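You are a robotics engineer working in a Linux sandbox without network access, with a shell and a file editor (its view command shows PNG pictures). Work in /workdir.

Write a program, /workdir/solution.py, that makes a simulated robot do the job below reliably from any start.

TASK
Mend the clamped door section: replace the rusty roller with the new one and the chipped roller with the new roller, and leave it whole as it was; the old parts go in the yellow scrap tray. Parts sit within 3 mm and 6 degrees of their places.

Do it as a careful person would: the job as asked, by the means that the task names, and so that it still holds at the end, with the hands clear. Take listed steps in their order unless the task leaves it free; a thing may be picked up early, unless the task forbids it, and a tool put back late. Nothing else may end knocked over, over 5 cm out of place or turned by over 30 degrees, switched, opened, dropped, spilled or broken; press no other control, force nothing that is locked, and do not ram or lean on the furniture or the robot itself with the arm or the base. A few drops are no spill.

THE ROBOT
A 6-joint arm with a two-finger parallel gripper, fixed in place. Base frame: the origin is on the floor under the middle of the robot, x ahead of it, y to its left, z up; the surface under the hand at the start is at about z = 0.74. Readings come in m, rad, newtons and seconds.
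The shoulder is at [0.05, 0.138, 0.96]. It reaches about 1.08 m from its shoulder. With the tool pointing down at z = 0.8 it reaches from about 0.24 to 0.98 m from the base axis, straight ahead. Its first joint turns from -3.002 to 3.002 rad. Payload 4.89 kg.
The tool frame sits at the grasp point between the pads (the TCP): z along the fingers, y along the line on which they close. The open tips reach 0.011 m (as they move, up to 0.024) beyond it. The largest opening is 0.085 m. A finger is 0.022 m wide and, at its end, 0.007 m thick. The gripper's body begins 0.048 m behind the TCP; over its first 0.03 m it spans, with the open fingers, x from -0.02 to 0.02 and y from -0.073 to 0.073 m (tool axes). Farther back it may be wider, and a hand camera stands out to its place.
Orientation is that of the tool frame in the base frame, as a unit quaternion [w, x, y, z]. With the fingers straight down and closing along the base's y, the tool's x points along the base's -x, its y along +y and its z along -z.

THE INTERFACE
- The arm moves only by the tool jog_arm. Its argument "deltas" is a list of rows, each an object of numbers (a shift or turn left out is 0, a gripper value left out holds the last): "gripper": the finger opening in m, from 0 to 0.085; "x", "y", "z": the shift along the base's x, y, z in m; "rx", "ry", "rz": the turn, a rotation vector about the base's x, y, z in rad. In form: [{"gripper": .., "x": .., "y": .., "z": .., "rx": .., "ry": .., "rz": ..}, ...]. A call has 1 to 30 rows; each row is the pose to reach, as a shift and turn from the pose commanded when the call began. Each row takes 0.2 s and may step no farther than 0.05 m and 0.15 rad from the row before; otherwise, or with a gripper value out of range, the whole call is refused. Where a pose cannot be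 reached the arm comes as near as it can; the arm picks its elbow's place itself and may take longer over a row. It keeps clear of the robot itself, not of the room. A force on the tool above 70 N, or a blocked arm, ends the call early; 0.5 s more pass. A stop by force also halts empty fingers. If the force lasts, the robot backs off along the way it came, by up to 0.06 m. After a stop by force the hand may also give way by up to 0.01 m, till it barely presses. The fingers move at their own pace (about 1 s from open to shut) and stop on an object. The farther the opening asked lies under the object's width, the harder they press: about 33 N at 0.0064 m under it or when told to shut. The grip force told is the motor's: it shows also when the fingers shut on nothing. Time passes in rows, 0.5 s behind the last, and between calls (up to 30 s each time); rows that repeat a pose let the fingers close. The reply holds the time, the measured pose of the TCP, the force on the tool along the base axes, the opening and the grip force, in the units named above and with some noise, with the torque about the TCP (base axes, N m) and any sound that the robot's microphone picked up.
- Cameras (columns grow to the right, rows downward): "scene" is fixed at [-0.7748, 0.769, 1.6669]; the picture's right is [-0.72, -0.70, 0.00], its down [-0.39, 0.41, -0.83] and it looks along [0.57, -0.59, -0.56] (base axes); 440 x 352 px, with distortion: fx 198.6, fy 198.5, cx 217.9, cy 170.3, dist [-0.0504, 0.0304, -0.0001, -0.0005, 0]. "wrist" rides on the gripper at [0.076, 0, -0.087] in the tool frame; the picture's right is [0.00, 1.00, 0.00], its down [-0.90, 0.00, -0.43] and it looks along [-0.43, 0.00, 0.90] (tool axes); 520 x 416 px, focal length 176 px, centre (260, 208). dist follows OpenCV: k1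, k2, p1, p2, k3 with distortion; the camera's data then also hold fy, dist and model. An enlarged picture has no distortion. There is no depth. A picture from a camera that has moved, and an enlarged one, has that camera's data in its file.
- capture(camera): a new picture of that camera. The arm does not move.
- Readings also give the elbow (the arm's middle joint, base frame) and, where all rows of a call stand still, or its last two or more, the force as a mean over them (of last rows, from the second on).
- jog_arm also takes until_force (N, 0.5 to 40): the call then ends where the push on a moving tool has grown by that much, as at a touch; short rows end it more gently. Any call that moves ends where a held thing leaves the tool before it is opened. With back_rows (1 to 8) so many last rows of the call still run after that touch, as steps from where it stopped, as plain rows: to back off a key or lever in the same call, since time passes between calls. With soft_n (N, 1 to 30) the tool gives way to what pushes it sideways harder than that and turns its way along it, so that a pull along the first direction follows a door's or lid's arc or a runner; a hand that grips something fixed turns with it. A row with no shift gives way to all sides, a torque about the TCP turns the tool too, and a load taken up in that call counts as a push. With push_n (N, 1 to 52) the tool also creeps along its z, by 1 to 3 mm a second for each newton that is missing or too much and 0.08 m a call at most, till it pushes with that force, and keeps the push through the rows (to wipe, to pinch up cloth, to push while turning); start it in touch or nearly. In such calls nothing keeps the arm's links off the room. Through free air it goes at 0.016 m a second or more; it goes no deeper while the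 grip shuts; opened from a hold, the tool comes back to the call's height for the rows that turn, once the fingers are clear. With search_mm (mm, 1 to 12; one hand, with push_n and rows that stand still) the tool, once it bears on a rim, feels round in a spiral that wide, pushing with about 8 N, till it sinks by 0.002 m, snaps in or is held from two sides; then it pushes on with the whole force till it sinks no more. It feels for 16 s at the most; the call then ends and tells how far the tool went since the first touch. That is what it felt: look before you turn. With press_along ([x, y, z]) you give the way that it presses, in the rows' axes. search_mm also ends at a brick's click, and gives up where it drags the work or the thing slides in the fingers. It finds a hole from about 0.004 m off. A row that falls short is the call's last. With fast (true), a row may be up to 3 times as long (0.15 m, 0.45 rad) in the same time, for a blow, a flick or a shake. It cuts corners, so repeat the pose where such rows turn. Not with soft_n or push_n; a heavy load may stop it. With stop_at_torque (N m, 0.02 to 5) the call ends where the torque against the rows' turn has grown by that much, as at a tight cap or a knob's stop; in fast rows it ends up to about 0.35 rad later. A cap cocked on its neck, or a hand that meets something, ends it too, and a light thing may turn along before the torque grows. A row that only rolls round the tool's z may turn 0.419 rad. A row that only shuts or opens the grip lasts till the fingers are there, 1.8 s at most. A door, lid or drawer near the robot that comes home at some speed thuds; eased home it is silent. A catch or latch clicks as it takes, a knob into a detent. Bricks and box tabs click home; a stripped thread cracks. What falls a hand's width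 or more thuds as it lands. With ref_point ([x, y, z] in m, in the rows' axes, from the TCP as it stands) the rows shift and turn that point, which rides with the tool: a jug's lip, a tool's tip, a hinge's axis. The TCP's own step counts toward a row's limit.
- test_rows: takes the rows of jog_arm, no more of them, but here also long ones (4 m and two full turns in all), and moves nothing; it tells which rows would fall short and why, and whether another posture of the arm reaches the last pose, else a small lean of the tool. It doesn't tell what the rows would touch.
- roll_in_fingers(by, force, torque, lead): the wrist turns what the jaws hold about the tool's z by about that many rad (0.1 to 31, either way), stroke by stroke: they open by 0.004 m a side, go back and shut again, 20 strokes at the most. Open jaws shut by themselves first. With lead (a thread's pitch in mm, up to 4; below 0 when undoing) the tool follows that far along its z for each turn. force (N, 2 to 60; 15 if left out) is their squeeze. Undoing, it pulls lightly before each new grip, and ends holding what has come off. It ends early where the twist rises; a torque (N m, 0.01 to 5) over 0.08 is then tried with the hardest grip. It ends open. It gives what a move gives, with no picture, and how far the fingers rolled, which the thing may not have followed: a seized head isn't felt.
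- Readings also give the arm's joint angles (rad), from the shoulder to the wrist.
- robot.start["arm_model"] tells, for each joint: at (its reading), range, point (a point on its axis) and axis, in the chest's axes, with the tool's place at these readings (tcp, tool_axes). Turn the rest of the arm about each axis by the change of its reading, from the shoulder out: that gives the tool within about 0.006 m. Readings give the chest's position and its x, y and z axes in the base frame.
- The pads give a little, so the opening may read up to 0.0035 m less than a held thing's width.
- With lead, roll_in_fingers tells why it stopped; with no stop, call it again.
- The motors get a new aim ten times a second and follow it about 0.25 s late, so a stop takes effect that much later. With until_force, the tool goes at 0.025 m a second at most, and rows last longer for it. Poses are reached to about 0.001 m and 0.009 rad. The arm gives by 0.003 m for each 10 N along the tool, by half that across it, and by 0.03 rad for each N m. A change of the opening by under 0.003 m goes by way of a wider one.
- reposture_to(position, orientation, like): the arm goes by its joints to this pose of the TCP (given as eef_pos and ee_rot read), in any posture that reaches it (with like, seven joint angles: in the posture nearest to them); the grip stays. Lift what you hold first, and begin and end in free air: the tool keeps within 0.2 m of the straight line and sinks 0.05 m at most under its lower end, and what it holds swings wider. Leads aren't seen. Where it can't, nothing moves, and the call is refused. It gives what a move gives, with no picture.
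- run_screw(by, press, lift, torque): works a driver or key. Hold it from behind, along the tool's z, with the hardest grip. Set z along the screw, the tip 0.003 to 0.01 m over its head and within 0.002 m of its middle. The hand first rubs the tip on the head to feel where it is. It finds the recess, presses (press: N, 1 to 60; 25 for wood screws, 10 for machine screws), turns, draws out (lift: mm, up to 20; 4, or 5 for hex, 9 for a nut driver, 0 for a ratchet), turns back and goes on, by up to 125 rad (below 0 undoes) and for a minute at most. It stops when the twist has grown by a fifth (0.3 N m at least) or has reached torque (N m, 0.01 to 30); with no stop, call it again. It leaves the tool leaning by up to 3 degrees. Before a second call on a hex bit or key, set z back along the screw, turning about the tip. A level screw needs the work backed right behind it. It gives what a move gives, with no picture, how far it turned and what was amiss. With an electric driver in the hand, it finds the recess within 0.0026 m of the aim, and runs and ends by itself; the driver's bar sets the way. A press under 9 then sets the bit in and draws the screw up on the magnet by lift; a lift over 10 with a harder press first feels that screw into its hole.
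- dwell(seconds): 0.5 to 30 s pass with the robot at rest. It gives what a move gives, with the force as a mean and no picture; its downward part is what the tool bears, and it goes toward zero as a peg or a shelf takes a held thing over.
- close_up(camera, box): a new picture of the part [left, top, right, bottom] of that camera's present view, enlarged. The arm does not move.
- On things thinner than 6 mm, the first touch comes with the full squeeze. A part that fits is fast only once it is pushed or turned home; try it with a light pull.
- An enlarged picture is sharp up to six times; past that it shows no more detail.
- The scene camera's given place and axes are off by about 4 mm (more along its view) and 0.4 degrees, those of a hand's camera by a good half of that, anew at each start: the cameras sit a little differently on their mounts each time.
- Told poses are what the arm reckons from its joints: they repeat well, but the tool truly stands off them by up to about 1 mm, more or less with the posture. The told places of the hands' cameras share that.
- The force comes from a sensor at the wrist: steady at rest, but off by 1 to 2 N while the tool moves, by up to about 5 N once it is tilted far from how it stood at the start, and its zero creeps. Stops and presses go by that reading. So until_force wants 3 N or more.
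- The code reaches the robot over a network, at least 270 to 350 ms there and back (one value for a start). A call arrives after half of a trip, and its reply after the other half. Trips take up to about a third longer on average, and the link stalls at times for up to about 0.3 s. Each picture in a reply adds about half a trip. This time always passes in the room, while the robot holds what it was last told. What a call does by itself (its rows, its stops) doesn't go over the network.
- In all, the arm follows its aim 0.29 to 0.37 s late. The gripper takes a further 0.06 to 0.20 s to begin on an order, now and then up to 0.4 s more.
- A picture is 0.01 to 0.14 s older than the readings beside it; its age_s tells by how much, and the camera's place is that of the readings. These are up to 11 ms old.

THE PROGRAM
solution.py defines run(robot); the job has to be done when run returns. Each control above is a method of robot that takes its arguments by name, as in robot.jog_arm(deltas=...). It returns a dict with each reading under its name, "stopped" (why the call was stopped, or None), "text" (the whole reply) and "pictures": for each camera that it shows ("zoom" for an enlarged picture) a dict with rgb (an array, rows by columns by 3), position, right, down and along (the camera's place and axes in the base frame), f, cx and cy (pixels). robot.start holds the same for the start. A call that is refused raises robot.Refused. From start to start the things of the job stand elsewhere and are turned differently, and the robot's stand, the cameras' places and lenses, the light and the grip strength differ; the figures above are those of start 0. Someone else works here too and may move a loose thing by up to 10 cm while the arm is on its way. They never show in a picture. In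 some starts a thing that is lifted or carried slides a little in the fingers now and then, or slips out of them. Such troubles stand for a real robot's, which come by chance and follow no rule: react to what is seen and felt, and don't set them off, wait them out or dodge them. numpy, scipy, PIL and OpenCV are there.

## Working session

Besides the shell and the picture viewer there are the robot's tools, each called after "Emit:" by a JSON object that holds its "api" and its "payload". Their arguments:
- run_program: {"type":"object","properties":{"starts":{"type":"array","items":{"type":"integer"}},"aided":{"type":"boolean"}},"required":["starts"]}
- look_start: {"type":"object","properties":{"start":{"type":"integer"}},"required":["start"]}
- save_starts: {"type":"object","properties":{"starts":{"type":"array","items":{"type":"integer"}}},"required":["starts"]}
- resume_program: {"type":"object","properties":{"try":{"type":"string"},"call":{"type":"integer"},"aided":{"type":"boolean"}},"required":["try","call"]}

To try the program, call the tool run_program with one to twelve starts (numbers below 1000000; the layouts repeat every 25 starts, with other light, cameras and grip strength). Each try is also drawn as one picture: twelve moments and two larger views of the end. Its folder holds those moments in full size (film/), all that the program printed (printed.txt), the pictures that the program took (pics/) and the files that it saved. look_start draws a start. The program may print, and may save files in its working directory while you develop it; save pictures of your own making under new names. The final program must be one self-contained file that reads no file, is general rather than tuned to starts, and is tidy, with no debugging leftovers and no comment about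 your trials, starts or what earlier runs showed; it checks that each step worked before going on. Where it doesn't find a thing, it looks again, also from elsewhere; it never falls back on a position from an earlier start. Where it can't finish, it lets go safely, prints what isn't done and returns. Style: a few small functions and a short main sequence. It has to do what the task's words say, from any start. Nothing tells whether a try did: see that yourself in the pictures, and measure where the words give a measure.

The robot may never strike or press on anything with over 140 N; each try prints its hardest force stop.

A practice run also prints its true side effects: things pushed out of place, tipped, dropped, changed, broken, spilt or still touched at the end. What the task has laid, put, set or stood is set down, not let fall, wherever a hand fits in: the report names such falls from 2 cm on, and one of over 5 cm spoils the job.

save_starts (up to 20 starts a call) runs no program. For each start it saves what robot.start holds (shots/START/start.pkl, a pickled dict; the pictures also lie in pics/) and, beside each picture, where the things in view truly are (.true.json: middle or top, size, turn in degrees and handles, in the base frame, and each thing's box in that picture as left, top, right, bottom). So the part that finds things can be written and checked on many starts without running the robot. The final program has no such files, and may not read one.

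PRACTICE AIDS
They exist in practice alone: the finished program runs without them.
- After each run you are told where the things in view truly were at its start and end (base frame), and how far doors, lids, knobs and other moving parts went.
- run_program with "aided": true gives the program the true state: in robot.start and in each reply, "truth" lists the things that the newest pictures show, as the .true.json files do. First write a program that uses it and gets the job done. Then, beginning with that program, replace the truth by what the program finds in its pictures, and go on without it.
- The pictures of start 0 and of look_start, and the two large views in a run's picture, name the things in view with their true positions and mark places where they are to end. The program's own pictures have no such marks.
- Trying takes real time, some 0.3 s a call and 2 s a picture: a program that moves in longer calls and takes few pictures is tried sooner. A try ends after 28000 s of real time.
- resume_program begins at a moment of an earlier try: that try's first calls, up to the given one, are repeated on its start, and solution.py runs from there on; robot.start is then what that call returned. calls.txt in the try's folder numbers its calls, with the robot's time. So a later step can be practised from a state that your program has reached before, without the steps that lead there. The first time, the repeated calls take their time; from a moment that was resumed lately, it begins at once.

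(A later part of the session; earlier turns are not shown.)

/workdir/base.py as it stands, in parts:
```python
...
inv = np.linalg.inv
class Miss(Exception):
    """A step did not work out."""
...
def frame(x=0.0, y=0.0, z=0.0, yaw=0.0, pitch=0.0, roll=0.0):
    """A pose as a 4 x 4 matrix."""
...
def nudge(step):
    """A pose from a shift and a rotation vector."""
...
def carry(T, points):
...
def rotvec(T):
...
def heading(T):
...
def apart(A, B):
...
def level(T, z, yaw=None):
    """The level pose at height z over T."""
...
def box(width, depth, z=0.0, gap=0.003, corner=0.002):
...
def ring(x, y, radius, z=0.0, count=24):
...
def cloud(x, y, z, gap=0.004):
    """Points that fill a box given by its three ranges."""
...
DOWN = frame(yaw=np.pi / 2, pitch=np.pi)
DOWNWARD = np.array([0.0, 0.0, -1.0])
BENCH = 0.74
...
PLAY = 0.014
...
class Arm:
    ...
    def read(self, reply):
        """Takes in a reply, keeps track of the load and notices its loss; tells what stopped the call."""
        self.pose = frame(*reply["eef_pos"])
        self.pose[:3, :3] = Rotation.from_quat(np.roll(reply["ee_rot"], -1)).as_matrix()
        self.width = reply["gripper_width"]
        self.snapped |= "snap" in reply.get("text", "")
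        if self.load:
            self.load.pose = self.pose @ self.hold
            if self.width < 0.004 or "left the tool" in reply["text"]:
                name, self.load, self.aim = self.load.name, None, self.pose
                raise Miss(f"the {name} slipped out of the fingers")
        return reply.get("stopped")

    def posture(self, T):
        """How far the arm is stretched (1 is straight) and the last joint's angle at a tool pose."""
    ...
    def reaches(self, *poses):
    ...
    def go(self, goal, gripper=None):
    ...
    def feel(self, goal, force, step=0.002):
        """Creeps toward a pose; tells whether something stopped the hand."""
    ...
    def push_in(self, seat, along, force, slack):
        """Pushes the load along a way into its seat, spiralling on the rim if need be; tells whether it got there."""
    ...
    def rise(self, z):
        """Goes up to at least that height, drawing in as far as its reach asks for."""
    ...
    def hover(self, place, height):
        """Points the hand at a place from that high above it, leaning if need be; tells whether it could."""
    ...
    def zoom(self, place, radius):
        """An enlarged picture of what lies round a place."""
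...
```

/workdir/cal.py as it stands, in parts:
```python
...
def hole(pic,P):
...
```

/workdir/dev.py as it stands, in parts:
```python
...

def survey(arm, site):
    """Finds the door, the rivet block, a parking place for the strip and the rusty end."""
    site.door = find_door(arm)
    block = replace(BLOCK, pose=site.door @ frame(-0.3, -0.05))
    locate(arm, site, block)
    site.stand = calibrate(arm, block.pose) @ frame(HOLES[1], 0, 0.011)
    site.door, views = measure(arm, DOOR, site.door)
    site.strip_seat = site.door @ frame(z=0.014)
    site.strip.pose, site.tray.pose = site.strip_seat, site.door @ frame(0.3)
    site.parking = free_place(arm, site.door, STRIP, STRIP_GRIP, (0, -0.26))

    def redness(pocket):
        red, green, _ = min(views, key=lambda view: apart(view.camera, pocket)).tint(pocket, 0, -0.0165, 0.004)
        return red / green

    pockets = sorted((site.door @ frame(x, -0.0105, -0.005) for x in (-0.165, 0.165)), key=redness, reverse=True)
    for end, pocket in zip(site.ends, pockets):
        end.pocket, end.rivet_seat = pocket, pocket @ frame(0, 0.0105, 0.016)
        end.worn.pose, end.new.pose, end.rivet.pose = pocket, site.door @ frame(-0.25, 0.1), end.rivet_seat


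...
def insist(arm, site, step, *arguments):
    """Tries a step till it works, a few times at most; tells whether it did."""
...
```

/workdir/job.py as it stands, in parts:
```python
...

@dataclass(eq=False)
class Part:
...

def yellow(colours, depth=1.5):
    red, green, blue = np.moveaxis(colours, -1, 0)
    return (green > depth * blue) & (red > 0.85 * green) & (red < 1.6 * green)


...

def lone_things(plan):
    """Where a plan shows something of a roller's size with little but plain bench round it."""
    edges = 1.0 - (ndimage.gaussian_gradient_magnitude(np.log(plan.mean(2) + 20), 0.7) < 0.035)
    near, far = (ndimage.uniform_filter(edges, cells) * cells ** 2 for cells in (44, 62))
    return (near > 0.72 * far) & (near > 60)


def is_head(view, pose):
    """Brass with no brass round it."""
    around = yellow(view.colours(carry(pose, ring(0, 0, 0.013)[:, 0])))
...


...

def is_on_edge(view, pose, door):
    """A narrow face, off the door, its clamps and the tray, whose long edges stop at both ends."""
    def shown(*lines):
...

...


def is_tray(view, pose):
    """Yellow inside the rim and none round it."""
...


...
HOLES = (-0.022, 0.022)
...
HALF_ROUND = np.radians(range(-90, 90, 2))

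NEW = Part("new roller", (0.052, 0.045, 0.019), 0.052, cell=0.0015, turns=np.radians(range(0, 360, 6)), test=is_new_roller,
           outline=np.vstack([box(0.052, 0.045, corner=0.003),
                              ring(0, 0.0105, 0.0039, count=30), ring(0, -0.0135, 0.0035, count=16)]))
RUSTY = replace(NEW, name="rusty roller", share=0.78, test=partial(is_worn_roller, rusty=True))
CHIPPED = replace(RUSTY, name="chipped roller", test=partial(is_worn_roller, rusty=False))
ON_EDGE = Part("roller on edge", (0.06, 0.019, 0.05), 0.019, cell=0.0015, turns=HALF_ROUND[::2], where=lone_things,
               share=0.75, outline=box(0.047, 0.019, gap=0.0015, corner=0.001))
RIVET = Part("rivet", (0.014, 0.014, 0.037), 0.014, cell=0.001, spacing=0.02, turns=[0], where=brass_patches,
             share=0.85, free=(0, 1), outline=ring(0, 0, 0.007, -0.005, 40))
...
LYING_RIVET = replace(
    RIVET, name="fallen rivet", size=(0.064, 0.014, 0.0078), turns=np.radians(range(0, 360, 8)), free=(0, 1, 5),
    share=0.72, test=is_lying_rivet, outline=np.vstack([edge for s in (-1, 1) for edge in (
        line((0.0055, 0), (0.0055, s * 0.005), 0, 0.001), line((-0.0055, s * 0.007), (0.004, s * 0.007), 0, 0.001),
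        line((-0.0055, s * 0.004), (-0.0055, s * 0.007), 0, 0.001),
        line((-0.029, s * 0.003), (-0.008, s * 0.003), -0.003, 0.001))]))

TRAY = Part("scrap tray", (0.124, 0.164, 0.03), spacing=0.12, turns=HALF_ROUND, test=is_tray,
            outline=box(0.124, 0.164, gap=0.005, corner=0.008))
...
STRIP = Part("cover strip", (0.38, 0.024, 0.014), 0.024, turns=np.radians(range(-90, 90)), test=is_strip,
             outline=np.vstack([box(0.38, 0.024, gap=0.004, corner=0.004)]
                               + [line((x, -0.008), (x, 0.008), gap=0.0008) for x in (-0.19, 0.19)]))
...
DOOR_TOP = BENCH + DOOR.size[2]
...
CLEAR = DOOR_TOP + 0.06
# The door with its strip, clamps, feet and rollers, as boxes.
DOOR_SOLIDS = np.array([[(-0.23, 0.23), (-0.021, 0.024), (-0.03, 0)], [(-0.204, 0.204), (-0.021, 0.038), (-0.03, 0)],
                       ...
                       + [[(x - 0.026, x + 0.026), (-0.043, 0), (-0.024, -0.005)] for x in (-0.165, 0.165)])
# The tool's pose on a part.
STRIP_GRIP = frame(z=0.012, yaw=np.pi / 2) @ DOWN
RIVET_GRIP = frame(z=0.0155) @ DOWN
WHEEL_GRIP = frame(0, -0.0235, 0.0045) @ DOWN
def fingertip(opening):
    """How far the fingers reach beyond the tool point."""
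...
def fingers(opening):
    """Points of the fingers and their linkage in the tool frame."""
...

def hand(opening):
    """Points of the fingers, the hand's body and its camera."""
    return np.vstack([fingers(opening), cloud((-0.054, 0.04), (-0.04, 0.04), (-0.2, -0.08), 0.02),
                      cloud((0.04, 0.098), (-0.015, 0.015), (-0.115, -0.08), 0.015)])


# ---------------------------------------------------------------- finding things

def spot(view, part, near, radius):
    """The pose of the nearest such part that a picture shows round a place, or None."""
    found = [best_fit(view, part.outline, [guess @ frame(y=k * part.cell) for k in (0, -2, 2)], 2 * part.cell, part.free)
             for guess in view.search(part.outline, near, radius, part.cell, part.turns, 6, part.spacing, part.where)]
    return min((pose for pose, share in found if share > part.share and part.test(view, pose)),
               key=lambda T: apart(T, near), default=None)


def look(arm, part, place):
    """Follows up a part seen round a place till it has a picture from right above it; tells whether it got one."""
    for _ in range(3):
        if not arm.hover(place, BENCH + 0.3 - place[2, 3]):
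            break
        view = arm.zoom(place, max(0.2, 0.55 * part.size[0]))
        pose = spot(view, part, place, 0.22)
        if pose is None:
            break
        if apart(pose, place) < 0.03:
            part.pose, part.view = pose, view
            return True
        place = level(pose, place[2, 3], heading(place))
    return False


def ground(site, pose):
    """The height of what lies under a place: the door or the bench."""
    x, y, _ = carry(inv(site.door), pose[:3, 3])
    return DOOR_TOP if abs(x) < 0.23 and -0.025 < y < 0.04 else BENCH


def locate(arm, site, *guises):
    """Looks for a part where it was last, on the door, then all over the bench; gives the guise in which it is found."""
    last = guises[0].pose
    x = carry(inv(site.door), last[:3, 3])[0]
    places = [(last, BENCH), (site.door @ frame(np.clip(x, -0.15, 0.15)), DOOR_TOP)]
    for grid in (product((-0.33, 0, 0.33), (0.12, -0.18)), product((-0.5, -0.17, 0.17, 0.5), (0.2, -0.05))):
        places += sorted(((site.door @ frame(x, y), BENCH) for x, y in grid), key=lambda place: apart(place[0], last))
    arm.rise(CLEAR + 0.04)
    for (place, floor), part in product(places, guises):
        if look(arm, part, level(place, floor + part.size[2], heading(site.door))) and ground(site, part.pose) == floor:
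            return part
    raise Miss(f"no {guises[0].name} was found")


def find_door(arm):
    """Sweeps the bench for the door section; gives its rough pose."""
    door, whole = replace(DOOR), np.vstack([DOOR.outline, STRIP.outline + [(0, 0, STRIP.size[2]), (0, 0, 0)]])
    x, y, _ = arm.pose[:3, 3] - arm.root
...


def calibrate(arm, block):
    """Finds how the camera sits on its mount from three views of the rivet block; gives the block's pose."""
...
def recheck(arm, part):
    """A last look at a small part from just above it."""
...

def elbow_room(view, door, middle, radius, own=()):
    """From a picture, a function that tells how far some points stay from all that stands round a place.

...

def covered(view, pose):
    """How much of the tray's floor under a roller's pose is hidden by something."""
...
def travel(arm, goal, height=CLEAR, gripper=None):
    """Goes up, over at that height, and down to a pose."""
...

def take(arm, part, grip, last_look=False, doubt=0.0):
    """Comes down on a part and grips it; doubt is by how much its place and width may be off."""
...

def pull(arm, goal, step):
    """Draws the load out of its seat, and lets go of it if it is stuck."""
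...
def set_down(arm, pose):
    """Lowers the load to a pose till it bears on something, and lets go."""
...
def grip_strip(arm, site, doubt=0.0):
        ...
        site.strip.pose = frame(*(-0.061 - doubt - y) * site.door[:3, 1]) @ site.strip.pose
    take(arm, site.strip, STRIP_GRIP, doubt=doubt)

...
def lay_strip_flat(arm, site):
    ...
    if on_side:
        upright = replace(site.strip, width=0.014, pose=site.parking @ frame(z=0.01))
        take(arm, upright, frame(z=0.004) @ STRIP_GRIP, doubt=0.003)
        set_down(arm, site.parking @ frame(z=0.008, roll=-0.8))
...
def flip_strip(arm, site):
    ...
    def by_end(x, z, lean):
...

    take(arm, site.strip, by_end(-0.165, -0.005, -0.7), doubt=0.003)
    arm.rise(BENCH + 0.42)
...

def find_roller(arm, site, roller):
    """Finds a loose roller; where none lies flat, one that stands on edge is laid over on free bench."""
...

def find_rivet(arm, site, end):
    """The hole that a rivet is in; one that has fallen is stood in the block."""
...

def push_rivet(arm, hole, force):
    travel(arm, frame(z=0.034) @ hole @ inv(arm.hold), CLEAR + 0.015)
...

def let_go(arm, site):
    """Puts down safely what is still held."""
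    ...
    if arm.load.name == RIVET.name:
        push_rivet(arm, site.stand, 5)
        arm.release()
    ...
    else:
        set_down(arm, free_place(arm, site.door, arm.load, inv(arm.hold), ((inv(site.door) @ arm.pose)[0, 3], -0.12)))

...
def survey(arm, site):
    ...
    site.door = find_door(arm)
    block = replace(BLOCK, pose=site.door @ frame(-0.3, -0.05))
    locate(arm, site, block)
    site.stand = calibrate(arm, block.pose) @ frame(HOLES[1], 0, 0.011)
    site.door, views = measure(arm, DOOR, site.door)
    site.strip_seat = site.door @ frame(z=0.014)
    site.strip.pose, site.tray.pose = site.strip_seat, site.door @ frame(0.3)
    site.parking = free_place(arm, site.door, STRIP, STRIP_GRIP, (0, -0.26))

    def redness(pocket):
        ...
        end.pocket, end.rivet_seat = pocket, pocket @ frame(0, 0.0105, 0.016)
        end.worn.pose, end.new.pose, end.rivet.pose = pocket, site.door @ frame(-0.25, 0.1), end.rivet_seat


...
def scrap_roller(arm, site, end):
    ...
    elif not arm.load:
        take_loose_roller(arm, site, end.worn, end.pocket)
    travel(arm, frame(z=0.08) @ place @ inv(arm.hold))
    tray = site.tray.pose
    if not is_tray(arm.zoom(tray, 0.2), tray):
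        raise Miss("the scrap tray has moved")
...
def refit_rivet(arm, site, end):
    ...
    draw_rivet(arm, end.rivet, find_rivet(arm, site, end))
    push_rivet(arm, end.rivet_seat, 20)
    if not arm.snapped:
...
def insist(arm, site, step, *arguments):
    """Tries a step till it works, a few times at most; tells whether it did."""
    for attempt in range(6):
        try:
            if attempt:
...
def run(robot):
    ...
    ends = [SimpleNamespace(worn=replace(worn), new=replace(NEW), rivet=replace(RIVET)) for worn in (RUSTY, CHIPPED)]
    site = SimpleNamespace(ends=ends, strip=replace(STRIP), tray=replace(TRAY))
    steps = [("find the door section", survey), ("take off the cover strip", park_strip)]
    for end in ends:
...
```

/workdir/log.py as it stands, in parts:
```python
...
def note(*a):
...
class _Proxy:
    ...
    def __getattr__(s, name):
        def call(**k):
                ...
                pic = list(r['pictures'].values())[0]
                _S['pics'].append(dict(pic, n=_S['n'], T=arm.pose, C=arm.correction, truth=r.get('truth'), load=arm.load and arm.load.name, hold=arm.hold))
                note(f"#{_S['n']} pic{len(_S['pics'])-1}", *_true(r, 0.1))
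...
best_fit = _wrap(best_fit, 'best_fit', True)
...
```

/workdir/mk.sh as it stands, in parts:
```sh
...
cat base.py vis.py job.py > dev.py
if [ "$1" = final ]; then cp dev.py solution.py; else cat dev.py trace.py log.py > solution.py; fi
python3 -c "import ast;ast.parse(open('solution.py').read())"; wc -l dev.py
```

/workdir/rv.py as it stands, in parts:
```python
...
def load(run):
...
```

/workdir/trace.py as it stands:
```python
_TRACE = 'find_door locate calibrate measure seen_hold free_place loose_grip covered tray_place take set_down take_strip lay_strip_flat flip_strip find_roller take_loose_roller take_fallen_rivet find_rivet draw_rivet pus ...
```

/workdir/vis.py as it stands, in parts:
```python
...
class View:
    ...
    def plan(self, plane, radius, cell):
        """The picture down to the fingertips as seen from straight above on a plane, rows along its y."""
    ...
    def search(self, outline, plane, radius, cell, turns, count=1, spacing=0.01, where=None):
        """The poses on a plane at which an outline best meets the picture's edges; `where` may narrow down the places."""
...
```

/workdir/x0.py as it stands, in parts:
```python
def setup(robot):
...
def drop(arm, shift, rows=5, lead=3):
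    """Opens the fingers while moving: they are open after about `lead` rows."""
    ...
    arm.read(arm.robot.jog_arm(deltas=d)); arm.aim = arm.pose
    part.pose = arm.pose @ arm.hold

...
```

```bash
cd /workdir && cp base.py base6.py && cp vis.py vis6.py && cp job.py job6.py && cp solution.py good038.py && python3 - <<'E'
import re
b=open('base.py').read(); j=open('job.py').read(); v=open('vis.py').read()
def sub(s,a,c):
    assert s.count(a)==1,(s.count(a),a); return s.replace(a,c)
def between(s,a,z,c):
    i=s.index(a); k=s.index(z,i); return s[:i]+c+s[k:]

b=sub(b,'''                name, self.load, self.aim = self.load.name, None, self.pose
                raise Miss(f"the {name} slipped out of the fingers")''','''                part, self.load, self.aim = self.load, None, self.pose
                part.upset = True
                raise Miss(f"the {part.name} slipped out of the fingers")''')
b=sub(b,'self.width < 0.004 or','self.width < 0.002 or')

# ---- parts
j=between(j,'@dataclass(eq=False)','def yellow(','''def spot(view, part, near, radius):
    """The pose of the nearest such part that a picture shows round a place, or None."""
    found = [best_fit(view, part.outline, [guess @ frame(y=k * part.cell) for k in (0, -2, 2)], 2 * part.cell, part.free)
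             for guess in view.search(part.outline, near, radius, part.cell, part.turns, 6, part.spacing, part.where)]
    return min((pose for pose, share in found if share > part.share and part.test(view, pose)),
               key=lambda T: apart(T, near), default=None)


@dataclass(eq=False)
class Part:
    """A thing's shape and width in the fingers, how it is known in a picture, and where it was last seen or held.

    `home` is where it is first sought, in the door's frame; `upset` says that it has slipped or was missed since."""
    name: str
    size: tuple
    width: float = 0.0
    boxes: list = None
    outline: np.ndarray = None
    cell: float = 0.003
    spacing: float = 0.05
    turns: object = None
    where: object = None
    share: float = 0.55
    test: object = lambda view, pose: True
    spot: object = spot
    free: tuple = (0, 1, 5)
    home: tuple = (0, 0)
    pose: np.ndarray = None
    view: View = None
    upset: bool = False

    @property
    def body(self):
        x, y, z = self.size
        return self.boxes or [[(-x / 2, x / 2), (-y / 2, y / 2), (-z, 0)]]

    @property
    def points(self):
        return np.vstack([cloud(*solid) for solid in self.body])


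''')
j=between(j,'def lone_things','def is_head(','')
j=between(j,'def is_on_edge','def is_tray(','')
j=between(j,'NEW = Part(','RUSTY =','''NEW = Part("new roller", (0.052, 0.045, 0.019), 0.052, cell=0.0015, turns=np.radians(range(0, 360, 6)), test=is_new_roller,
           boxes=[[(-0.026, 0.026), (-0.0225, 0.0225), (-0.019, 0)], [(-0.012, 0.012), (-0.033, -0.0225), (-0.015, -0.004)]],
           outline=np.vstack([box(0.052, 0.045, corner=0.003),
                              ring(0, 0.0105, 0.0039, count=30), ring(0, -0.0135, 0.0035, count=16)]), home=(-0.25, 0.1))
''')
j=between(j,'ON_EDGE = Part(','\nRIVET = ','')
j=sub(j,'''    share=0.72, test=is_lying_rivet, outline=''','''    boxes=[[(-0.0055, 0.0055), (-0.007, 0.007), (-0.0078, 0.006)], [(-0.031, -0.0055), (-0.003, 0.003), (-0.007, -0.001)]],
    share=0.72, test=is_lying_rivet, outline=''')
j=between(j,'TRAY = Part(','\nSTRIP = ','''TRAY = Part("scrap tray", (0.124, 0.164, 0.03), spacing=0.12, turns=HALF_ROUND, test=is_tray, home=(0.3, 0),
            boxes=[[(x - 0.003, x + 0.003), (-0.083, 0.083), (-0.03, 0)] for x in (-0.06, 0.06)]
            + [[(-0.063, 0.063), (y - 0.003, y + 0.003), (-0.03, 0)] for y in (-0.08, 0.08)],
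            outline=box(0.124, 0.164, gap=0.005, corner=0.008))
BLOCK = Part("rivet block", (0.09, 0.044, 0.03), cell=0.0015, spacing=0.09, turns=HALF_ROUND[::2], test=is_block,
             outline=np.vstack([box(0.09, 0.044, gap=0.005, corner=0.004)] + [ring(x, 0, 0.004) for x in HOLES]),
             home=(-0.3, -0.05))
''')
j=between(j,'# The door with its strip','# The tool\'s pose on','''# How far before the door things are carried along it.
LANE = -0.13
# The door with its clamps and their feet, as boxes.
DOOR_SOLIDS = ([[(-0.23, 0.23), (-0.021, 0.024), (-0.03, 0)], [(-0.204, 0.204), (-0.021, 0.038), (-0.03, 0)]]
               + [[(x - 0.013, x + 0.013), (0.027, 0.072), (-0.03, 0.013)] for x in (-0.08, 0.08)]
               + [[(x - 0.04, x + 0.04), (-0.025, 0.08), (-0.052, -0.027)] for x in (-0.08, 0.08)])
''')
j=between(j,'def hand(','# -----','''def hand(opening):
    """Points of the fingers, what they close on, the hand's body and its camera."""
    return np.vstack([fingers(opening), cloud((-0.011, 0.011), (-opening / 2, opening / 2), [fingertip(opening)] * 2),
                      cloud((-0.054, 0.04), (-0.04, 0.04), (-0.2, -0.08), 0.02),
                      cloud((0.04, 0.098), (-0.015, 0.015), (-0.115, -0.08), 0.015)])


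''')

# ---- finding
j=between(j,'# ---------------------------------------------------------------- finding things','def ground(','''# ---------------------------------------------------------------- finding things

def look(arm, part, place, radius=0.22):
    """Follows up a part seen round a place till it has a picture from right above it; tells whether it got one."""
    for _ in range(3):
        if not arm.hover(place, BENCH + 0.3 - place[2, 3]):
            break
        view = arm.zoom(place, max(0.2, 0.55 * part.size[0]))
        pose = part.spot(view, part, place, radius)
        if pose is None:
            break
        if apart(pose, place) < 0.03:
            part.pose, part.view = pose, view
            return True
        place = level(pose, place[2, 3], heading(place))
    return False


''')
j=between(j,'def locate(','def find_door(','''def locate(arm, site, *guises):
    """Looks for a part where it was last, on the door, then all over the bench; gives the guise in which it is found."""
    last = site.door @ frame(*guises[0].home) if guises[0].pose is None else guises[0].pose
    x = carry(inv(site.door), last[:3, 3])[0]
    places = [(last, BENCH, 0.12 if guises[0].upset else 0.22), (site.door @ frame(np.clip(x, -0.15, 0.15)), DOOR_TOP, 0.22)]
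    for grid in (product((-0.33, 0, 0.33), (0.12, -0.18)), product((-0.5, -0.17, 0.17, 0.5), (0.2, -0.05))):
        places += sorted(((site.door @ frame(x, y), BENCH, 0.22) for x, y in grid), key=lambda place: apart(place[0], last))
    arm.rise(CLEAR + 0.04)
    for (place, floor, radius), part in product(places, guises):
        if look(arm, part, level(place, floor + part.size[2], heading(site.door)), radius):
            if ground(site, part.pose) == floor:
                return part
    guises[0].pose = last
    raise Miss(f"no {guises[0].name} was found")


''')

# ---- room
j=between(j,'def elbow_room(','def covered(','''def solids(site, but=None):
    """What is known to stand on the bench, as (pose, box) pairs."""
    things = [part for part in site.things if part.pose is not None and not part.upset and part is not but]
    return [(site.door, solid) for solid in DOOR_SOLIDS] + [(part.pose, solid) for part in things for solid in part.body]


def strange_edges(view, plane, radius, known, margin):
    """A plan of how sharp a picture's edges are, but for those within a margin of the known solids."""
    image, ticks = view.plan(plane, radius, CELL)
    image = cv2.GaussianBlur(np.log(image + 20), (0, 0), 0.6)
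    slope = np.nan_to_num(np.hypot(*(np.linalg.norm(d, axis=2) for d in np.gradient(image, axis=(0, 1)))), nan=1)
    unknown = np.ones(slope.shape, np.uint8)
    eye = carry(inv(plane), view.camera[:3, 3])
    for pose, solid in known:
        rays = carry(inv(plane) @ pose, list(product(*solid))) - eye
        shade = eye[:2] - rays[:, :2] * eye[2] / rays[:, 2:]
        cv2.fillConvexPoly(unknown, cv2.convexHull(np.round((shade - ticks[0]) / CELL).astype(np.int32)), 0)
    return slope * (CELL * ndimage.distance_transform_edt(unknown) > margin), ticks


def spot_stray(site, lost, view, part, near, radius):
    """The nearest patch of a roller's size that nothing accounts for, close to where one was lost; notes its size."""
    slope, ticks = strange_edges(view, near, 0.25, solids(site), 0.007)
    edges = slope > 0.1
    labels, count = ndimage.label(ndimage.binary_dilation(edges, iterations=2))
    patches = []
    for label in range(1, count + 1):
        (x, y), sides, turn = cv2.minAreaRect(ticks[np.argwhere(edges & (labels == label))[:, ::-1]].astype(np.float32))
        pose = near @ frame(x, y, 0, np.radians(turn + 90 * np.argmax(sides)))
        if 0.038 < max(sides) < 0.085 and min(sides) > 0.01 and max(abs(x), abs(y)) < radius:
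            patches.append((pose, np.sort(sides)[::-1] - CELL))
    for pose, sides in sorted(patches, key=lambda patch: apart(patch[0], near)):
        if apart(pose, level(lost, pose[2, 3])) < 0.2 and all(
                spot(view, kind, pose, 0.02) is None for kind in (NEW, RUSTY, CHIPPED) if kind.name != part.name):
            part.size = (*sides, part.size[2])
            return pose


def elbow_room(view, site, middle, radius, part):
    """From a picture, a function that tells how far some points stay from all that stands round a place but a part.

    Whatever is neither known nor bare bench is taken for a steep hill."""
    plane, others = level(middle, BENCH, heading(site.door)), solids(site, part)
    own = [(middle, solid) for solid in part.body if middle is part.pose]
    slope, ticks = strange_edges(view, plane, radius, others + own, 0.0145)
    # Soft shadows have no sharp edge in them.
    edges = ndimage.binary_propagation(slope > 0.12, np.ones((3, 3)), slope > 0.05)
    labels, _ = ndimage.label(ndimage.binary_opening(~edges, iterations=2))
    central = labels[np.hypot(*np.meshgrid(ticks, ticks)) < radius / 2]
    bare = labels == np.bincount(central[central > 0], minlength=1).argmax()
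    beside = CELL * (ndimage.distance_transform_edt(bare) - ndimage.distance_transform_edt(~bare))
    frames, boxes = np.array([inv(pose) for pose, _ in others]), np.array([solid for _, solid in others])
    # The hand comes from above, so there is no room under an overhang.
    boxes[:, 2, 0] = -1

    def clearance(points):
        x, y, z = carry(inv(plane), points).T
        side = ndimage.map_coordinates(beside, (np.array([y, x]) - ticks[0]) / CELL, order=1, mode="nearest")
        local = frames[:, :3, :3] @ points.T + frames[:, :3, 3:]
        gaps = np.maximum(boxes[..., :1] - local, local - boxes[..., 1:]).max(1)
        return min(gaps.min(), np.maximum(side, side + (z - 0.02) / 3).min())
    return clearance


def roomiest(arm, clearance, options, enough):
    """Of (tool pose, points on the tool, cost, ...), the option in reach that leaves the points most room for its cost."""
    def merit(option):
        T, points, cost, *_ = option
        room = clearance(carry(T, points))
        return min(room, enough) + 4 * min(room, 0.003) - cost - 0.0003 * abs(arm.posture(T)[1])

    options = [option for option in options if arm.reaches(option[0], frame(z=0.16) @ option[0])]
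    if not options:
        raise Miss("the place is out of reach")
    return max(options, key=merit)


def free_place(arm, site, part, grip, wish, turns=(0,)):
    """A pose for a part on bare bench before the door, near the wished place."""
    middle = level(site.door @ frame(wish[0] / 2, -0.18), BENCH + part.size[2])
    arm.rise(CLEAR + 0.04)
    arm.hover(middle, 0.28)
    clearance = elbow_room(arm.zoom(middle, 0.3), site, middle, 0.36, part)
    points = np.vstack([fingers(0.07), carry(inv(grip), part.points[::7])])
    options = [(level(site.door @ frame(x, y, 0, turn), middle[2, 3]) @ grip, points,
                0.05 * np.hypot(x - wish[0], y - wish[1]) + 0.005 * abs(turn))
               for x in np.arange(-0.24, 0.25, 0.03) for y in np.arange(-0.29, -0.08, 0.02) for turn in turns]
    return roomiest(arm, clearance, options, 0.035)[0] @ inv(grip)


def loose_grips(part):
    """The ways to grip a loose part, each as tool pose, points on the tool, cost and opening."""
    points = part.points
    for turn in np.radians(range(0, 360, 15)):
        x, y, _ = carry(frame(yaw=-turn), points).T
        opening = min(0.085, np.ptp(x) + PLAY * (1.5 if part.upset else 1))
        on_tool, tip = hand(opening), fingertip(np.ptp(x))
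        for shift, lean in product(np.linspace(y.min() - 0.004, y.max() + 0.004, 9), np.arange(-0.6, 0.61, 0.15)):
            grip = frame(yaw=turn) @ frame((x.min() + x.max()) / 2, shift, 0.011 * abs(lean) - 0.8 * part.size[2], roll=lean)
            grip = grip @ frame(z=tip) @ DOWN
            aside, _, deep = carry(inv(grip), points).T
            pinched = x[(abs(aside) < 0.009) & (deep < tip - 0.002)]
            if len(pinched) and opening > np.ptp(x) + 0.006:
                cost = 0.8 * np.ptp(x) - 0.5 * np.ptp(pinched) + 0.08 * abs(shift - y.mean()) + 0.005 * abs(lean)
                yield part.pose @ grip, on_tool, cost + 0.006 * abs(np.sin(2 * turn)), opening


''')
j=sub(j,'''# The tool's pose on a part.''','''# The grain of the plans that tell where there is room.
CELL = 0.003
# The tool's pose on a part.''')

# ---- handling
j=between(j,'def take(','def pull(','''def ferry(arm, site, pose, height=CLEAR):
    """Carries the load toward a pose by way of the bench before the door, where a fall does least harm."""
    for tool in (arm.aim, pose @ inv(arm.hold)):
        y = (inv(site.door) @ tool @ arm.hold)[1, 3]
        arm.go(frame(*(LANE - y) * site.door[:2, 1], height - tool[2, 3]) @ tool)


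def take(arm, part, grip, last_look=False, opening=None):
    """Comes down on a part and grips it; with an opening given, its width in the fingers is not known."""
    part.upset = True
    travel(arm, frame(z=0.035 if last_look else 0.06) @ part.pose @ grip, gripper=opening or part.width + PLAY)
    if last_look:
        recheck(arm, part)
        arm.go(frame(z=0.03) @ part.pose @ grip)
    arm.feel(part.pose @ grip, 6, 0.003)
    if apart(arm.pose, part.pose @ grip) > 0.006:
        raise Miss(f"the fingers met something on their way to the {part.name}")
    arm.grip(0)
    if arm.width < 0.002 or (not opening and abs(arm.width - part.width) > 0.005):
        raise Miss(f"the {part.name} is not in the fingers")
    # The fingers centre and square the part between them; what it is off by along their faces stays.
    off = inv(arm.pose) @ part.pose @ grip
    arm.load, arm.hold = part, nudge([off[0, 3], 0, off[2, 3], 0, rotvec(off)[1], 0]) @ inv(grip)
    part.upset = False


''')
j=sub(j,'take(arm, site.strip, STRIP_GRIP, doubt=doubt)','take(arm, site.strip, STRIP_GRIP, opening=doubt and STRIP.width + PLAY + 2 * doubt)')
j=sub(j,'''        upright = replace(site.strip, width=0.014, pose=site.parking @ frame(z=0.01))
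        take(arm, upright, frame(z=0.004) @ STRIP_GRIP, doubt=0.003)''','''        upright = replace(site.strip, pose=site.parking @ frame(z=0.01))
        take(arm, upright, frame(z=0.004) @ STRIP_GRIP, opening=0.034)''')
j=sub(j,'by_end(-0.165, -0.005, -0.7), doubt=0.003)','by_end(-0.165, -0.005, -0.7), opening=0.044)')
j=between(j,'def find_roller(','def find_rivet(','''def lay_ready(arm, site, part, x, turns):
    """Takes a loose part where the fingers have room, draws it clear and lays it on free bench; one on edge is laid over."""
    clearance = elbow_room(part.view, site, part.pose, 0.2, part)
    tool, points, _, opening = roomiest(arm, clearance, loose_grips(part), 0.012)
    if clearance(carry(tool, points)) < -0.004:
        raise Miss(f"there is no room for the fingers at the {part.name}")
    grip, tipped = inv(part.pose) @ tool, np.eye(4)
    points = np.vstack([points, carry(inv(grip), part.points[::7])])
    ways_out = [(frame(far * np.cos(turn), far * np.sin(turn), 0.003) @ tool, points, 0.15 * far)
                for far in (0, 0.035) for turn in np.radians(range(0, 360, 30))]
    way_out = roomiest(arm, clearance, ways_out, 0.012)[0] @ inv(tool)
    if part.name != LYING_RIVET.name and opening < 0.06:
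        grip, tipped, turns = frame(z=0.022) @ grip, frame(z=-0.012, roll=0.8) @ frame(z=0.019), (0,)
    place = free_place(arm, site, part, tipped @ grip, (x, LANE), turns) @ tipped
    arm.go(frame(z=0.16) @ part.pose @ grip, opening)
    take(arm, part, grip, not part.upset, opening)
    pull(arm, way_out @ arm.aim, 0.003)
    pull(arm, frame(z=0.02) @ arm.aim, 0.004)
    arm.rise(CLEAR)
    ferry(arm, site, place)
    set_down(arm, place)


def take_loose_roller(arm, site, roller, pocket):
    """Takes a roller by its wheel end; one that lies elsewhere or askew is first laid before the pocket."""
    x = (inv(site.door) @ pocket)[0, 3]
    for _ in range(5):
        stray = replace(roller, boxes=None, spot=partial(spot_stray, site, roller.pose))
        found = locate(arm, site, roller, *[stray] * roller.upset)
        off, tool = inv(pocket) @ found.pose, found.pose @ WHEEL_GRIP
        if not roller.upset and abs(off[0, 3]) < 0.2 and off[1, 3] < 0 and abs(heading(off)) < 0.9 and arm.reaches(tool):
            if elbow_room(roller.view, site, roller.pose, 0.16, roller)(carry(tool, fingers(roller.width + PLAY))) > 0.003:
                return take(arm, roller, WHEEL_GRIP, last_look=True)
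        try:
            lay_ready(arm, site, found, x, (0, -0.8, 0.8, -1.6, 1.6))
        finally:
            roller.pose = found.pose
    raise Miss(f"the {roller.name} could not be laid ready")


def take_fallen_rivet(arm, site, rivet):
    """Takes a standing rivet as it is and a lying one at a slant, to stand it up; if need be it goes to free bench first."""
    def is_loose(view, pose):
        return is_head(view, pose) and all(apart(level(pose, DOOR_TOP), end.rivet_seat) > 0.027 for end in site.ends)

    grip = frame(pitch=0.7) @ frame(-0.006, 0, 0.0188, -np.pi / 2) @ DOWN
    lying, standing = replace(LYING_RIVET, pose=rivet.pose), replace(RIVET, test=is_loose)
    for _ in range(4):
        found = locate(arm, site, lying, standing)
        rivet.pose, rivet.upset, lying.upset = found.pose, True, True
        if found is standing:
            return take(arm, rivet, RIVET_GRIP)
        clearance, tool = elbow_room(lying.view, site, lying.pose, 0.2, lying), lying.pose @ grip
        if arm.reaches(tool, frame(z=0.12) @ tool) and clearance(carry(tool, hand(rivet.width + PLAY))) > 0.003:
            take(arm, lying, grip)
            arm.load, arm.hold = rivet, arm.hold @ frame(0.0055, 0, 0.0009, pitch=np.radians(81)) @ frame(yaw=-np.pi / 2)
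            return arm.rise(CLEAR)
        lay_ready(arm, site, lying, 0, (0, np.pi))
    raise Miss("the rivet could not be laid ready")


''')
j=between(j,'def push_rivet(','def let_go(','''def push_rivet(arm, site, hole, force):
    if apart(level(arm.load.pose, hole[2, 3]), hole) > 0.02:
        ferry(arm, site, hole, CLEAR + 0.015)
    travel(arm, frame(z=0.034) @ hole @ inv(arm.hold), CLEAR + 0.015)
    if not arm.push_in(hole, DOWNWARD, force, 0.013):
        raise Miss("the rivet did not go into its hole")


''')
j=sub(j,'push_rivet(arm, site.stand, 5)','push_rivet(arm, site, site.stand, 5)')
j=sub(j,'push_rivet(arm, end.rivet_seat, 20)','push_rivet(arm, site, end.rivet_seat, 20)')
j=sub(j,'free_place(arm, site.door, arm.load, inv(arm.hold), ((inv(site.door) @ arm.pose)[0, 3], -0.12))','free_place(arm, site, arm.load, inv(arm.hold), ((inv(site.door) @ arm.pose)[0, 3], LANE))')
j=sub(j,'''    block = replace(BLOCK, pose=site.door @ frame(-0.3, -0.05))
    locate(arm, site, block)
    site.stand = calibrate(arm, block.pose) @ frame(HOLES[1], 0, 0.011)
''','''    site.block.pose = calibrate(arm, locate(arm, site, site.block).pose)
    site.stand = site.block.pose @ frame(HOLES[1], 0, 0.011)
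''')
j=sub(j,'''    site.strip_seat = site.door @ frame(z=0.014)
    site.strip.pose, site.tray.pose = site.strip_seat, site.door @ frame(0.3)
    site.parking = free_place(arm, site.door, STRIP, STRIP_GRIP, (0, -0.26))
''','''    site.strip.pose = site.strip_seat = site.door @ frame(z=0.014)
''')
j=sub(j,'''        end.worn.pose, end.new.pose, end.rivet.pose = pocket, site.door @ frame(-0.25, 0.1), end.rivet_seat
''','''        end.worn.pose, end.rivet.pose = pocket, end.rivet_seat
    site.parking = free_place(arm, site, STRIP, STRIP_GRIP, (0, -0.26))
''')
j=sub(j,'''        take_loose_roller(arm, site, end.worn, end.pocket)
    travel(''','''        take_loose_roller(arm, site, end.worn, end.pocket)
        arm.rise(CLEAR)
    ferry(arm, site, place)
    travel(''')
j=sub(j,'range(6):\n        try','range(10):\n        try')
j=sub(j,'''    site = SimpleNamespace(ends=ends, strip=replace(STRIP), tray=replace(TRAY))
''','''    site = SimpleNamespace(ends=ends, strip=replace(STRIP), tray=replace(TRAY), block=replace(BLOCK))
    site.things = [site.strip, site.tray, site.block] + [part for end in ends for part in (end.worn, end.new, end.rivet)]
''')
open('base.py','w').write(b); open('job.py','w').write(j)
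x=open('x0.py').read()
x=sub(x,'''    site = SimpleNamespace(ends=ends, strip=replace(STRIP), tray=replace(TRAY))
''','''    site = SimpleNamespace(ends=ends, strip=replace(STRIP), tray=replace(TRAY), block=replace(BLOCK))
    site.things = [site.strip, site.tray, site.block] + [part for end in ends for part in (end.worn, end.new, end.rivet)]
    _S['site'] = site
''')
x=sub(x,"    part.pose = arm.pose @ arm.hold","    part.pose = arm.pose @ arm.hold; part.upset = True")
open('x0.py','w').write(x)
open('trace.py','w').write("_TRACE = 'find_door locate calibrate measure seen_hold free_place covered tray_place take set_down take_strip lay_strip_flat flip_strip lay_ready take_loose_roller take_fallen_rivet find_rivet draw_rivet push_rivet let_go survey park_strip park_rivet scrap_roller insert_roller refit_rivet refit_strip'.split()\n")
l=open('log.py').read()
l=sub(l,"load=arm.load and arm.load.name, hold=arm.hold))","load=arm.load and arm.load.name, hold=arm.hold, solids=_S.get('site') and solids(_S['site']), tag=_S.get('tag')))")
open('log.py','w').write(l)
E
./mk.sh
```

```text
1107 dev.py
```

```bash
cd /workdir && python3 - <<'E'
j=open('job.py').read()
j=j.replace("own = [(middle, solid) for solid in part.body if middle is part.pose]","own = [(part.pose, solid) for solid in part.body if view is part.view]")
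open('job.py','w').write(j)
E
cat x0.py > x8.py; cat >> x8.py <<'E'

def nearest(arm, site, name, near):
    arm.rise(CLEAR + 0.04); arm.hover(level(near, BENCH, heading(site.door)), 0.3)
    T = [t for t in arm.robot.capture(camera='wrist')['truth'] if t['name'] == name]
    if not T: return None
    t = min(T, key=lambda t: np.linalg.norm(np.array(t['centre'])[:2] - near[:2, 3]))
    return (*np.round(1000 * carry(inv(level(site.door, BENCH)), t['centre'])).astype(int).tolist(), 'yaw', round(t['yaw'] - np.degrees(heading(site.door))), 'tilt', t['tilt'])

def toss(arm, site, rng, spots):
    D = site.door
    x, y = spots(rng)
    a = rng.uniform(0, 2 * np.pi); u = rng.uniform(0, 0.018) * np.array([np.cos(a), np.sin(a), 0])
    pose = level(D @ frame(x, y, 0, rng.uniform(-0.7, 0.7)), CLEAR - 0.004) @ frame(roll=-rng.choice([0, 0.5, 0.8]))
    goal = frame(*-2.3 * u) @ pose @ inv(arm.hold)
    if not arm.reaches(goal): goal = frame(*-2.3 * u) @ level(pose, CLEAR - 0.004) @ inv(arm.hold)
    travel(arm, goal)
    drop(arm, u, 4)
    arm.robot.dwell(seconds=1.5)

def again(arm, site, roller, pocket):
    let_go(arm, site); take_loose_roller(arm, site, roller, pocket)

def run(robot):
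    arm, site = setup(robot); D = site.door
    rng = np.random.default_rng(int(abs(D[0, 3] * 1e6)))
    insist(arm, site, park_strip)
    end = site.ends[0]; roller = end.new
    kinds = [lambda r: (r.uniform(-0.25, 0.2), r.uniform(-0.08, -0.04)), lambda r: (r.uniform(-0.15, 0.15), (inv(D) @ site.parking)[1, 3] + r.uniform(0.0, 0.03)),
             lambda r: (r.uniform(-0.25, 0.2), r.uniform(-0.06, -0.02)), lambda r: (r.uniform(-0.34, -0.26), r.uniform(-0.1, -0.02))]
    if not insist(arm, site, again, roller, end.pocket): return
    for k in range(5):
        try: toss(arm, site, rng, kinds[k % 4])
        except Miss as m: print(m)
        note('== drop', k); n = _S['n']; _S['tag'] = k
        print(k, 'pic', len(_S['pics']), nearest(arm, site, 'new roller', roller.pose))
        if not insist(arm, site, again, roller, end.pocket): return
        print('  calls', _S['n'] - n)
    let_go(arm, site)
E
sed -i 's/range(10):\n        try/X/' job.py; ./mkx.sh x8.py; python3 - <<'E'
s=open('/workdir/solution.py').read().replace('for attempt in range(10):','for attempt in range(4):')
open('/workdir/solution.py','w').write(s)
E
cat > mkx.sh <<'E'
#!/bin/bash
cd /workdir
cat base.py vis.py job.py > dev.py
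cat dev.py trace.py $1 log.py | sed 's/for attempt in range(10):/for attempt in range(4):/' > solution.py
python3 -c "import ast;ast.parse(open('solution.py').read())"
E
```

```text
(no output)
```

Emit:
{"api": "run_program", "payload": {"starts": [101,105], "aided": true}}

```text
start 101: the program ran to its end; ended at 4 s after 2 calls; force stops 0; side effects: none; picture: runs/039_start101/film.png
truly, at the start (base frame, m): new roller middle [0.464, 0.772, 0.749], turned 149.0 degrees; new roller middle [0.564, 0.753, 0.749], turned -135.0 degrees; cover strip middle [0.64, 0.541, 0.799], turned -45.0 degrees; rusty roller middle [0.516, 0.65, 0.777], turned -45.0 degrees; chipped roller middle [0.749, 0.417, 0.777], turned -45.0 degrees; yellow scrap tray top [0.944, 0.396, 0.744], turned -50.0 degrees; rusty roller wheel middle [0.506, 0.641, 0.777], turned to 0.0 degrees (shut 0.0, open 360.0); chipped roller wheel middle [0.74, 0.407, 0.777], turned to 0.0 degrees (shut 0.0, open 360.0)
truly, at the end (base frame, m): new roller middle [0.464, 0.772, 0.749], turned 149.0 degrees; new roller middle [0.564, 0.753, 0.749], turned -135.0 degrees; cover strip middle [0.64, 0.541, 0.799], turned -45.0 degrees; rusty roller middle [0.516, 0.65, 0.777], turned -45.0 degrees; chipped roller middle [0.749, 0.417, 0.777], turned -45.0 degrees; yellow scrap tray top [0.944, 0.396, 0.744], turned -50.0 degrees
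truly, parts that move: rusty roller wheel turns from 0 (shut) to 360 (open) degrees: 0 at the start, 0 to 0 on the way, 0 at the end; chipped roller wheel turns from 0 (shut) to 360 (open) degrees: 0 at the start, 0 to 0 on the way, 0 at the end
CRASH ttributeError: 'types.SimpleNamespace' object has no attribute 'door'

start 105: the program ran to its end; ended at 2 s after 2 calls; force stops 0; side effects: none; picture: runs/039_start105/film.png
truly, at the start (base frame, m): new roller middle [0.375, 0.719, 0.749], turned -152.0 degrees; new roller middle [0.495, 0.712, 0.749], turned 150.0 degrees; cover strip middle [0.605, 0.435, 0.799], turned -45.0 degrees; rusty roller middle [0.48, 0.544, 0.777], turned -45.0 degrees; chipped roller middle [0.714, 0.311, 0.777], turned -45.0 degrees; yellow scrap tray top [0.899, 0.233, 0.744], turned -6.0 degrees
truly, at the end (base frame, m): new roller middle [0.375, 0.719, 0.749], turned -152.0 degrees; new roller middle [0.495, 0.712, 0.749], turned 150.0 degrees; cover strip middle [0.605, 0.435, 0.799], turned -45.0 degrees; rusty roller middle [0.48, 0.544, 0.777], turned -45.0 degrees; chipped roller middle [0.714, 0.311, 0.777], turned -45.0 degrees; yellow scrap tray top [0.899, 0.233, 0.744], turned -6.0 degrees
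CRASH ttributeError: 'types.SimpleNamespace' object has no attribute 'door'
```

```bash
cd /workdir && python3 - <<'E'
x=open('x0.py').read()
x=x.replace("    _S['site'] = site\n    survey(arm, site)\n","    survey(arm, site)\n    _S['site'] = site\n")
open('x0.py','w').write(x)
y=open('x8.py').read()
open('e8.py','w').write(y[y.index('\ndef nearest'):])
E
cat > mkx.sh <<'E'
#!/bin/bash
cd /workdir
cat base.py vis.py job.py > dev.py
cat dev.py trace.py x0.py $1 log.py | sed 's/for attempt in range(10):/for attempt in range(4):/' > solution.py
python3 -c "import ast;ast.parse(open('solution.py').read())"
E
./mkx.sh e8.py
```

```text
(no output)
```

Emit:
{"api": "run_program", "payload": {"starts": [101,105], "aided": true}}

```text
start 101: the program ran to its end; ended at 647 s after 313 calls; force stops 0; side effects: none; picture: runs/040_start101/film.png
truly, at the start (base frame, m): new roller middle [0.464, 0.772, 0.749], turned 149.0 degrees; new roller middle [0.564, 0.753, 0.749], turned -135.0 degrees; cover strip middle [0.64, 0.541, 0.799], turned -45.0 degrees; rusty roller middle [0.516, 0.65, 0.777], turned -45.0 degrees; chipped roller middle [0.749, 0.417, 0.777], turned -45.0 degrees; yellow scrap tray top [0.944, 0.396, 0.744], turned -50.0 degrees; rusty roller wheel middle [0.506, 0.641, 0.777], turned to 0.0 degrees (shut 0.0, open 360.0); chipped roller wheel middle [0.74, 0.407, 0.777], turned to 0.0 degrees (shut 0.0, open 360.0)
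truly, at the end (base frame, m): new roller middle [0.464, 0.772, 0.749], turned 149.0 degrees; new roller middle [0.499, 0.527, 0.749], turned -45.0 degrees; push rivet middle [0.523, 0.658, 0.784], turned -45.0 degrees; push rivet middle [0.757, 0.424, 0.784], turned -45.0 degrees; cover strip middle [0.478, 0.379, 0.747], turned -45.0 degrees; rusty roller middle [0.516, 0.65, 0.777], turned -45.0 degrees; chipped roller middle [0.749, 0.417, 0.777], turned -45.0 degrees; yellow scrap tray top [0.944, 0.396, 0.744], turned -50.0 degrees; new roller wheel middle [0.49, 0.517, 0.749], turned to -107.8 degrees (shut 0.0, open 360.0); rusty roller wheel middle [0.506, 0.641, 0.777], turned to 0.0 degrees (shut 0.0, open 360.0); chipped roller wheel middle [0.74, 0.407, 0.777], turned to 0.0 degrees (shut 0.0, open 360.0); leaflet middle [0.817, 0.766, 0.875], turned -51.0 degrees; end block middle [0.326, 0.885, 0.752], turned -42.0 degrees
truly, parts that move: rusty roller wheel turns from 0 (shut) to 360 (open) degrees: 0 at the start, 0 to 0 on the way, 0 at the end; chipped roller wheel turns from 0 (shut) to 360 (open) degrees: 0 at the start, 0 to 0 on the way, 0 at the end; new roller wheel turns from 0 (shut) to 360 (open) degrees: 0 at the start, 0 to 0 on the way, 0 at the end; new roller wheel turns from 0 (shut) to 360 (open) degrees: 0 at the start, 0 to 0 on the way, 0 at the end; new roller wheel turns from 0 (shut) to 360 (open) degrees: 0 at the start, -108 to 0 on the way, -107.8 at the end; new roller wheel turns from 0 (shut) to 360 (open) degrees: -46.3 at the start, -46.3 to -46.3 on the way, -46.3 at the end; new roller wheel turns from 0 (shut) to 360 (open) degrees: -47.1 at the start, -47.1 to -47.1 on the way, -47.1 at the end; new roller wheel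 turns from 0 (shut) to 360 (open) degrees: -51.9 at the start, -51.9 to -51.9 on the way, -51.9 at the end
0 pic 17 (-145, -68, 9, 'yaw', -44, 'tilt', 0)
  calls 35
1 pic 24 (-15, -232, 24, 'yaw', 5, 'tilt', 0)
Miss: the new roller is not in the fingers
  calls 47
2 pic 33 (42, -134, 9, 'yaw', 76, 'tilt', 180)
  calls 35
3 pic 40 (-346, -132, 26, 'yaw', -22, 'tilt', 90)
  calls 60
4 pic 51 (-243, -73, 9, 'yaw', -62, 'tilt', 0)
  calls 33

start 105: the program ran to its end; ended at 614 s after 294 calls; force stops 0; side effects: none; picture: runs/040_start105/film.png
truly, at the start (base frame, m): new roller middle [0.375, 0.719, 0.749], turned -152.0 degrees; new roller middle [0.495, 0.712, 0.749], turned 150.0 degrees; cover strip middle [0.605, 0.435, 0.799], turned -45.0 degrees; rusty roller middle [0.48, 0.544, 0.777], turned -45.0 degrees; chipped roller middle [0.714, 0.311, 0.777], turned -45.0 degrees; yellow scrap tray top [0.899, 0.233, 0.744], turned -6.0 degrees
truly, at the end (base frame, m): new roller middle [0.375, 0.719, 0.749], turned -152.0 degrees; new roller middle [0.386, 0.47, 0.749], turned 135.0 degrees; push rivet middle [0.488, 0.552, 0.784], turned -45.0 degrees; cover strip middle [0.442, 0.272, 0.747], turned -45.0 degrees; rusty roller middle [0.48, 0.544, 0.777], turned -45.0 degrees; chipped roller middle [0.714, 0.311, 0.777], turned -45.0 degrees; yellow scrap tray top [0.899, 0.233, 0.744], turned -6.0 degrees; new roller wheel middle [0.377, 0.461, 0.749], turned to 4.0 degrees (shut 0.0, open 360.0); rusty roller wheel middle [0.471, 0.535, 0.777], turned to 0.0 degrees (shut 0.0, open 360.0); end block middle [0.29, 0.779, 0.752], turned -42.0 degrees; chipped roller wheel middle [0.704, 0.301, 0.777], turned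 to 0.0 degrees (shut 0.0, open 360.0); leaflet middle [0.747, 0.577, 0.875], turned -36.0 degrees; spacer ring middle [0.243, 0.815, 0.744], turned -45.0 degrees; side plate middle [0.156, 0.8, 0.751], turned -45.0 degrees; plate rest middle [0.156, 0.8, 0.745], turned -45.0 degrees
truly, parts that move: chipped roller wheel turns from 0 (shut) to 360 (open) degrees: 0 at the start, 0 to 0 on the way, 0 at the end; rusty roller wheel turns from 0 (shut) to 360 (open) degrees: 0 at the start, 0 to 0 on the way, 0 at the end; new roller wheel turns from 0 (shut) to 360 (open) degrees: 0 at the start, 0 to 0 on the way, 0 at the end; new roller wheel turns from 0 (shut) to 360 (open) degrees: 0 at the start, 0 to 0 on the way, 0 at the end; new roller wheel turns from 0 (shut) to 360 (open) degrees: -8.4 at the start, -8.4 to -8.4 on the way, -8.4 at the end; new roller wheel turns from 0 (shut) to 360 (open) degrees: 37.5 at the start, -3.4 to 76.9 on the way, 4 at the end; new roller wheel turns from 0 (shut) to 360 (open) degrees: 37.6 at the start, 37.6 to 37.6 on the way, 37.6 at the end; new roller wheel turns from 0 (shut) to 360 (open) degrees: 17.8 at the start, -3.4 to 76.9 on the way, 76.9 at the end
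Miss: the new roller is not where it was
0 pic 20 (20, -125, 9, 'yaw', 154, 'tilt', 0)
  calls 37
1 pic 27 (-10, -325, 9, 'yaw', 42, 'tilt', 180)
  calls 37
the new roller slipped out of the fingers
2 pic 34 (74, -114, 9, 'yaw', -94, 'tilt', 180)
  calls 36
3 pic 41 (-305, -167, 9, 'yaw', 198, 'tilt', 0)
  calls 37
4 pic 48 (95, -122, 9, 'yaw', 122, 'tilt', 180)
  calls 35
```

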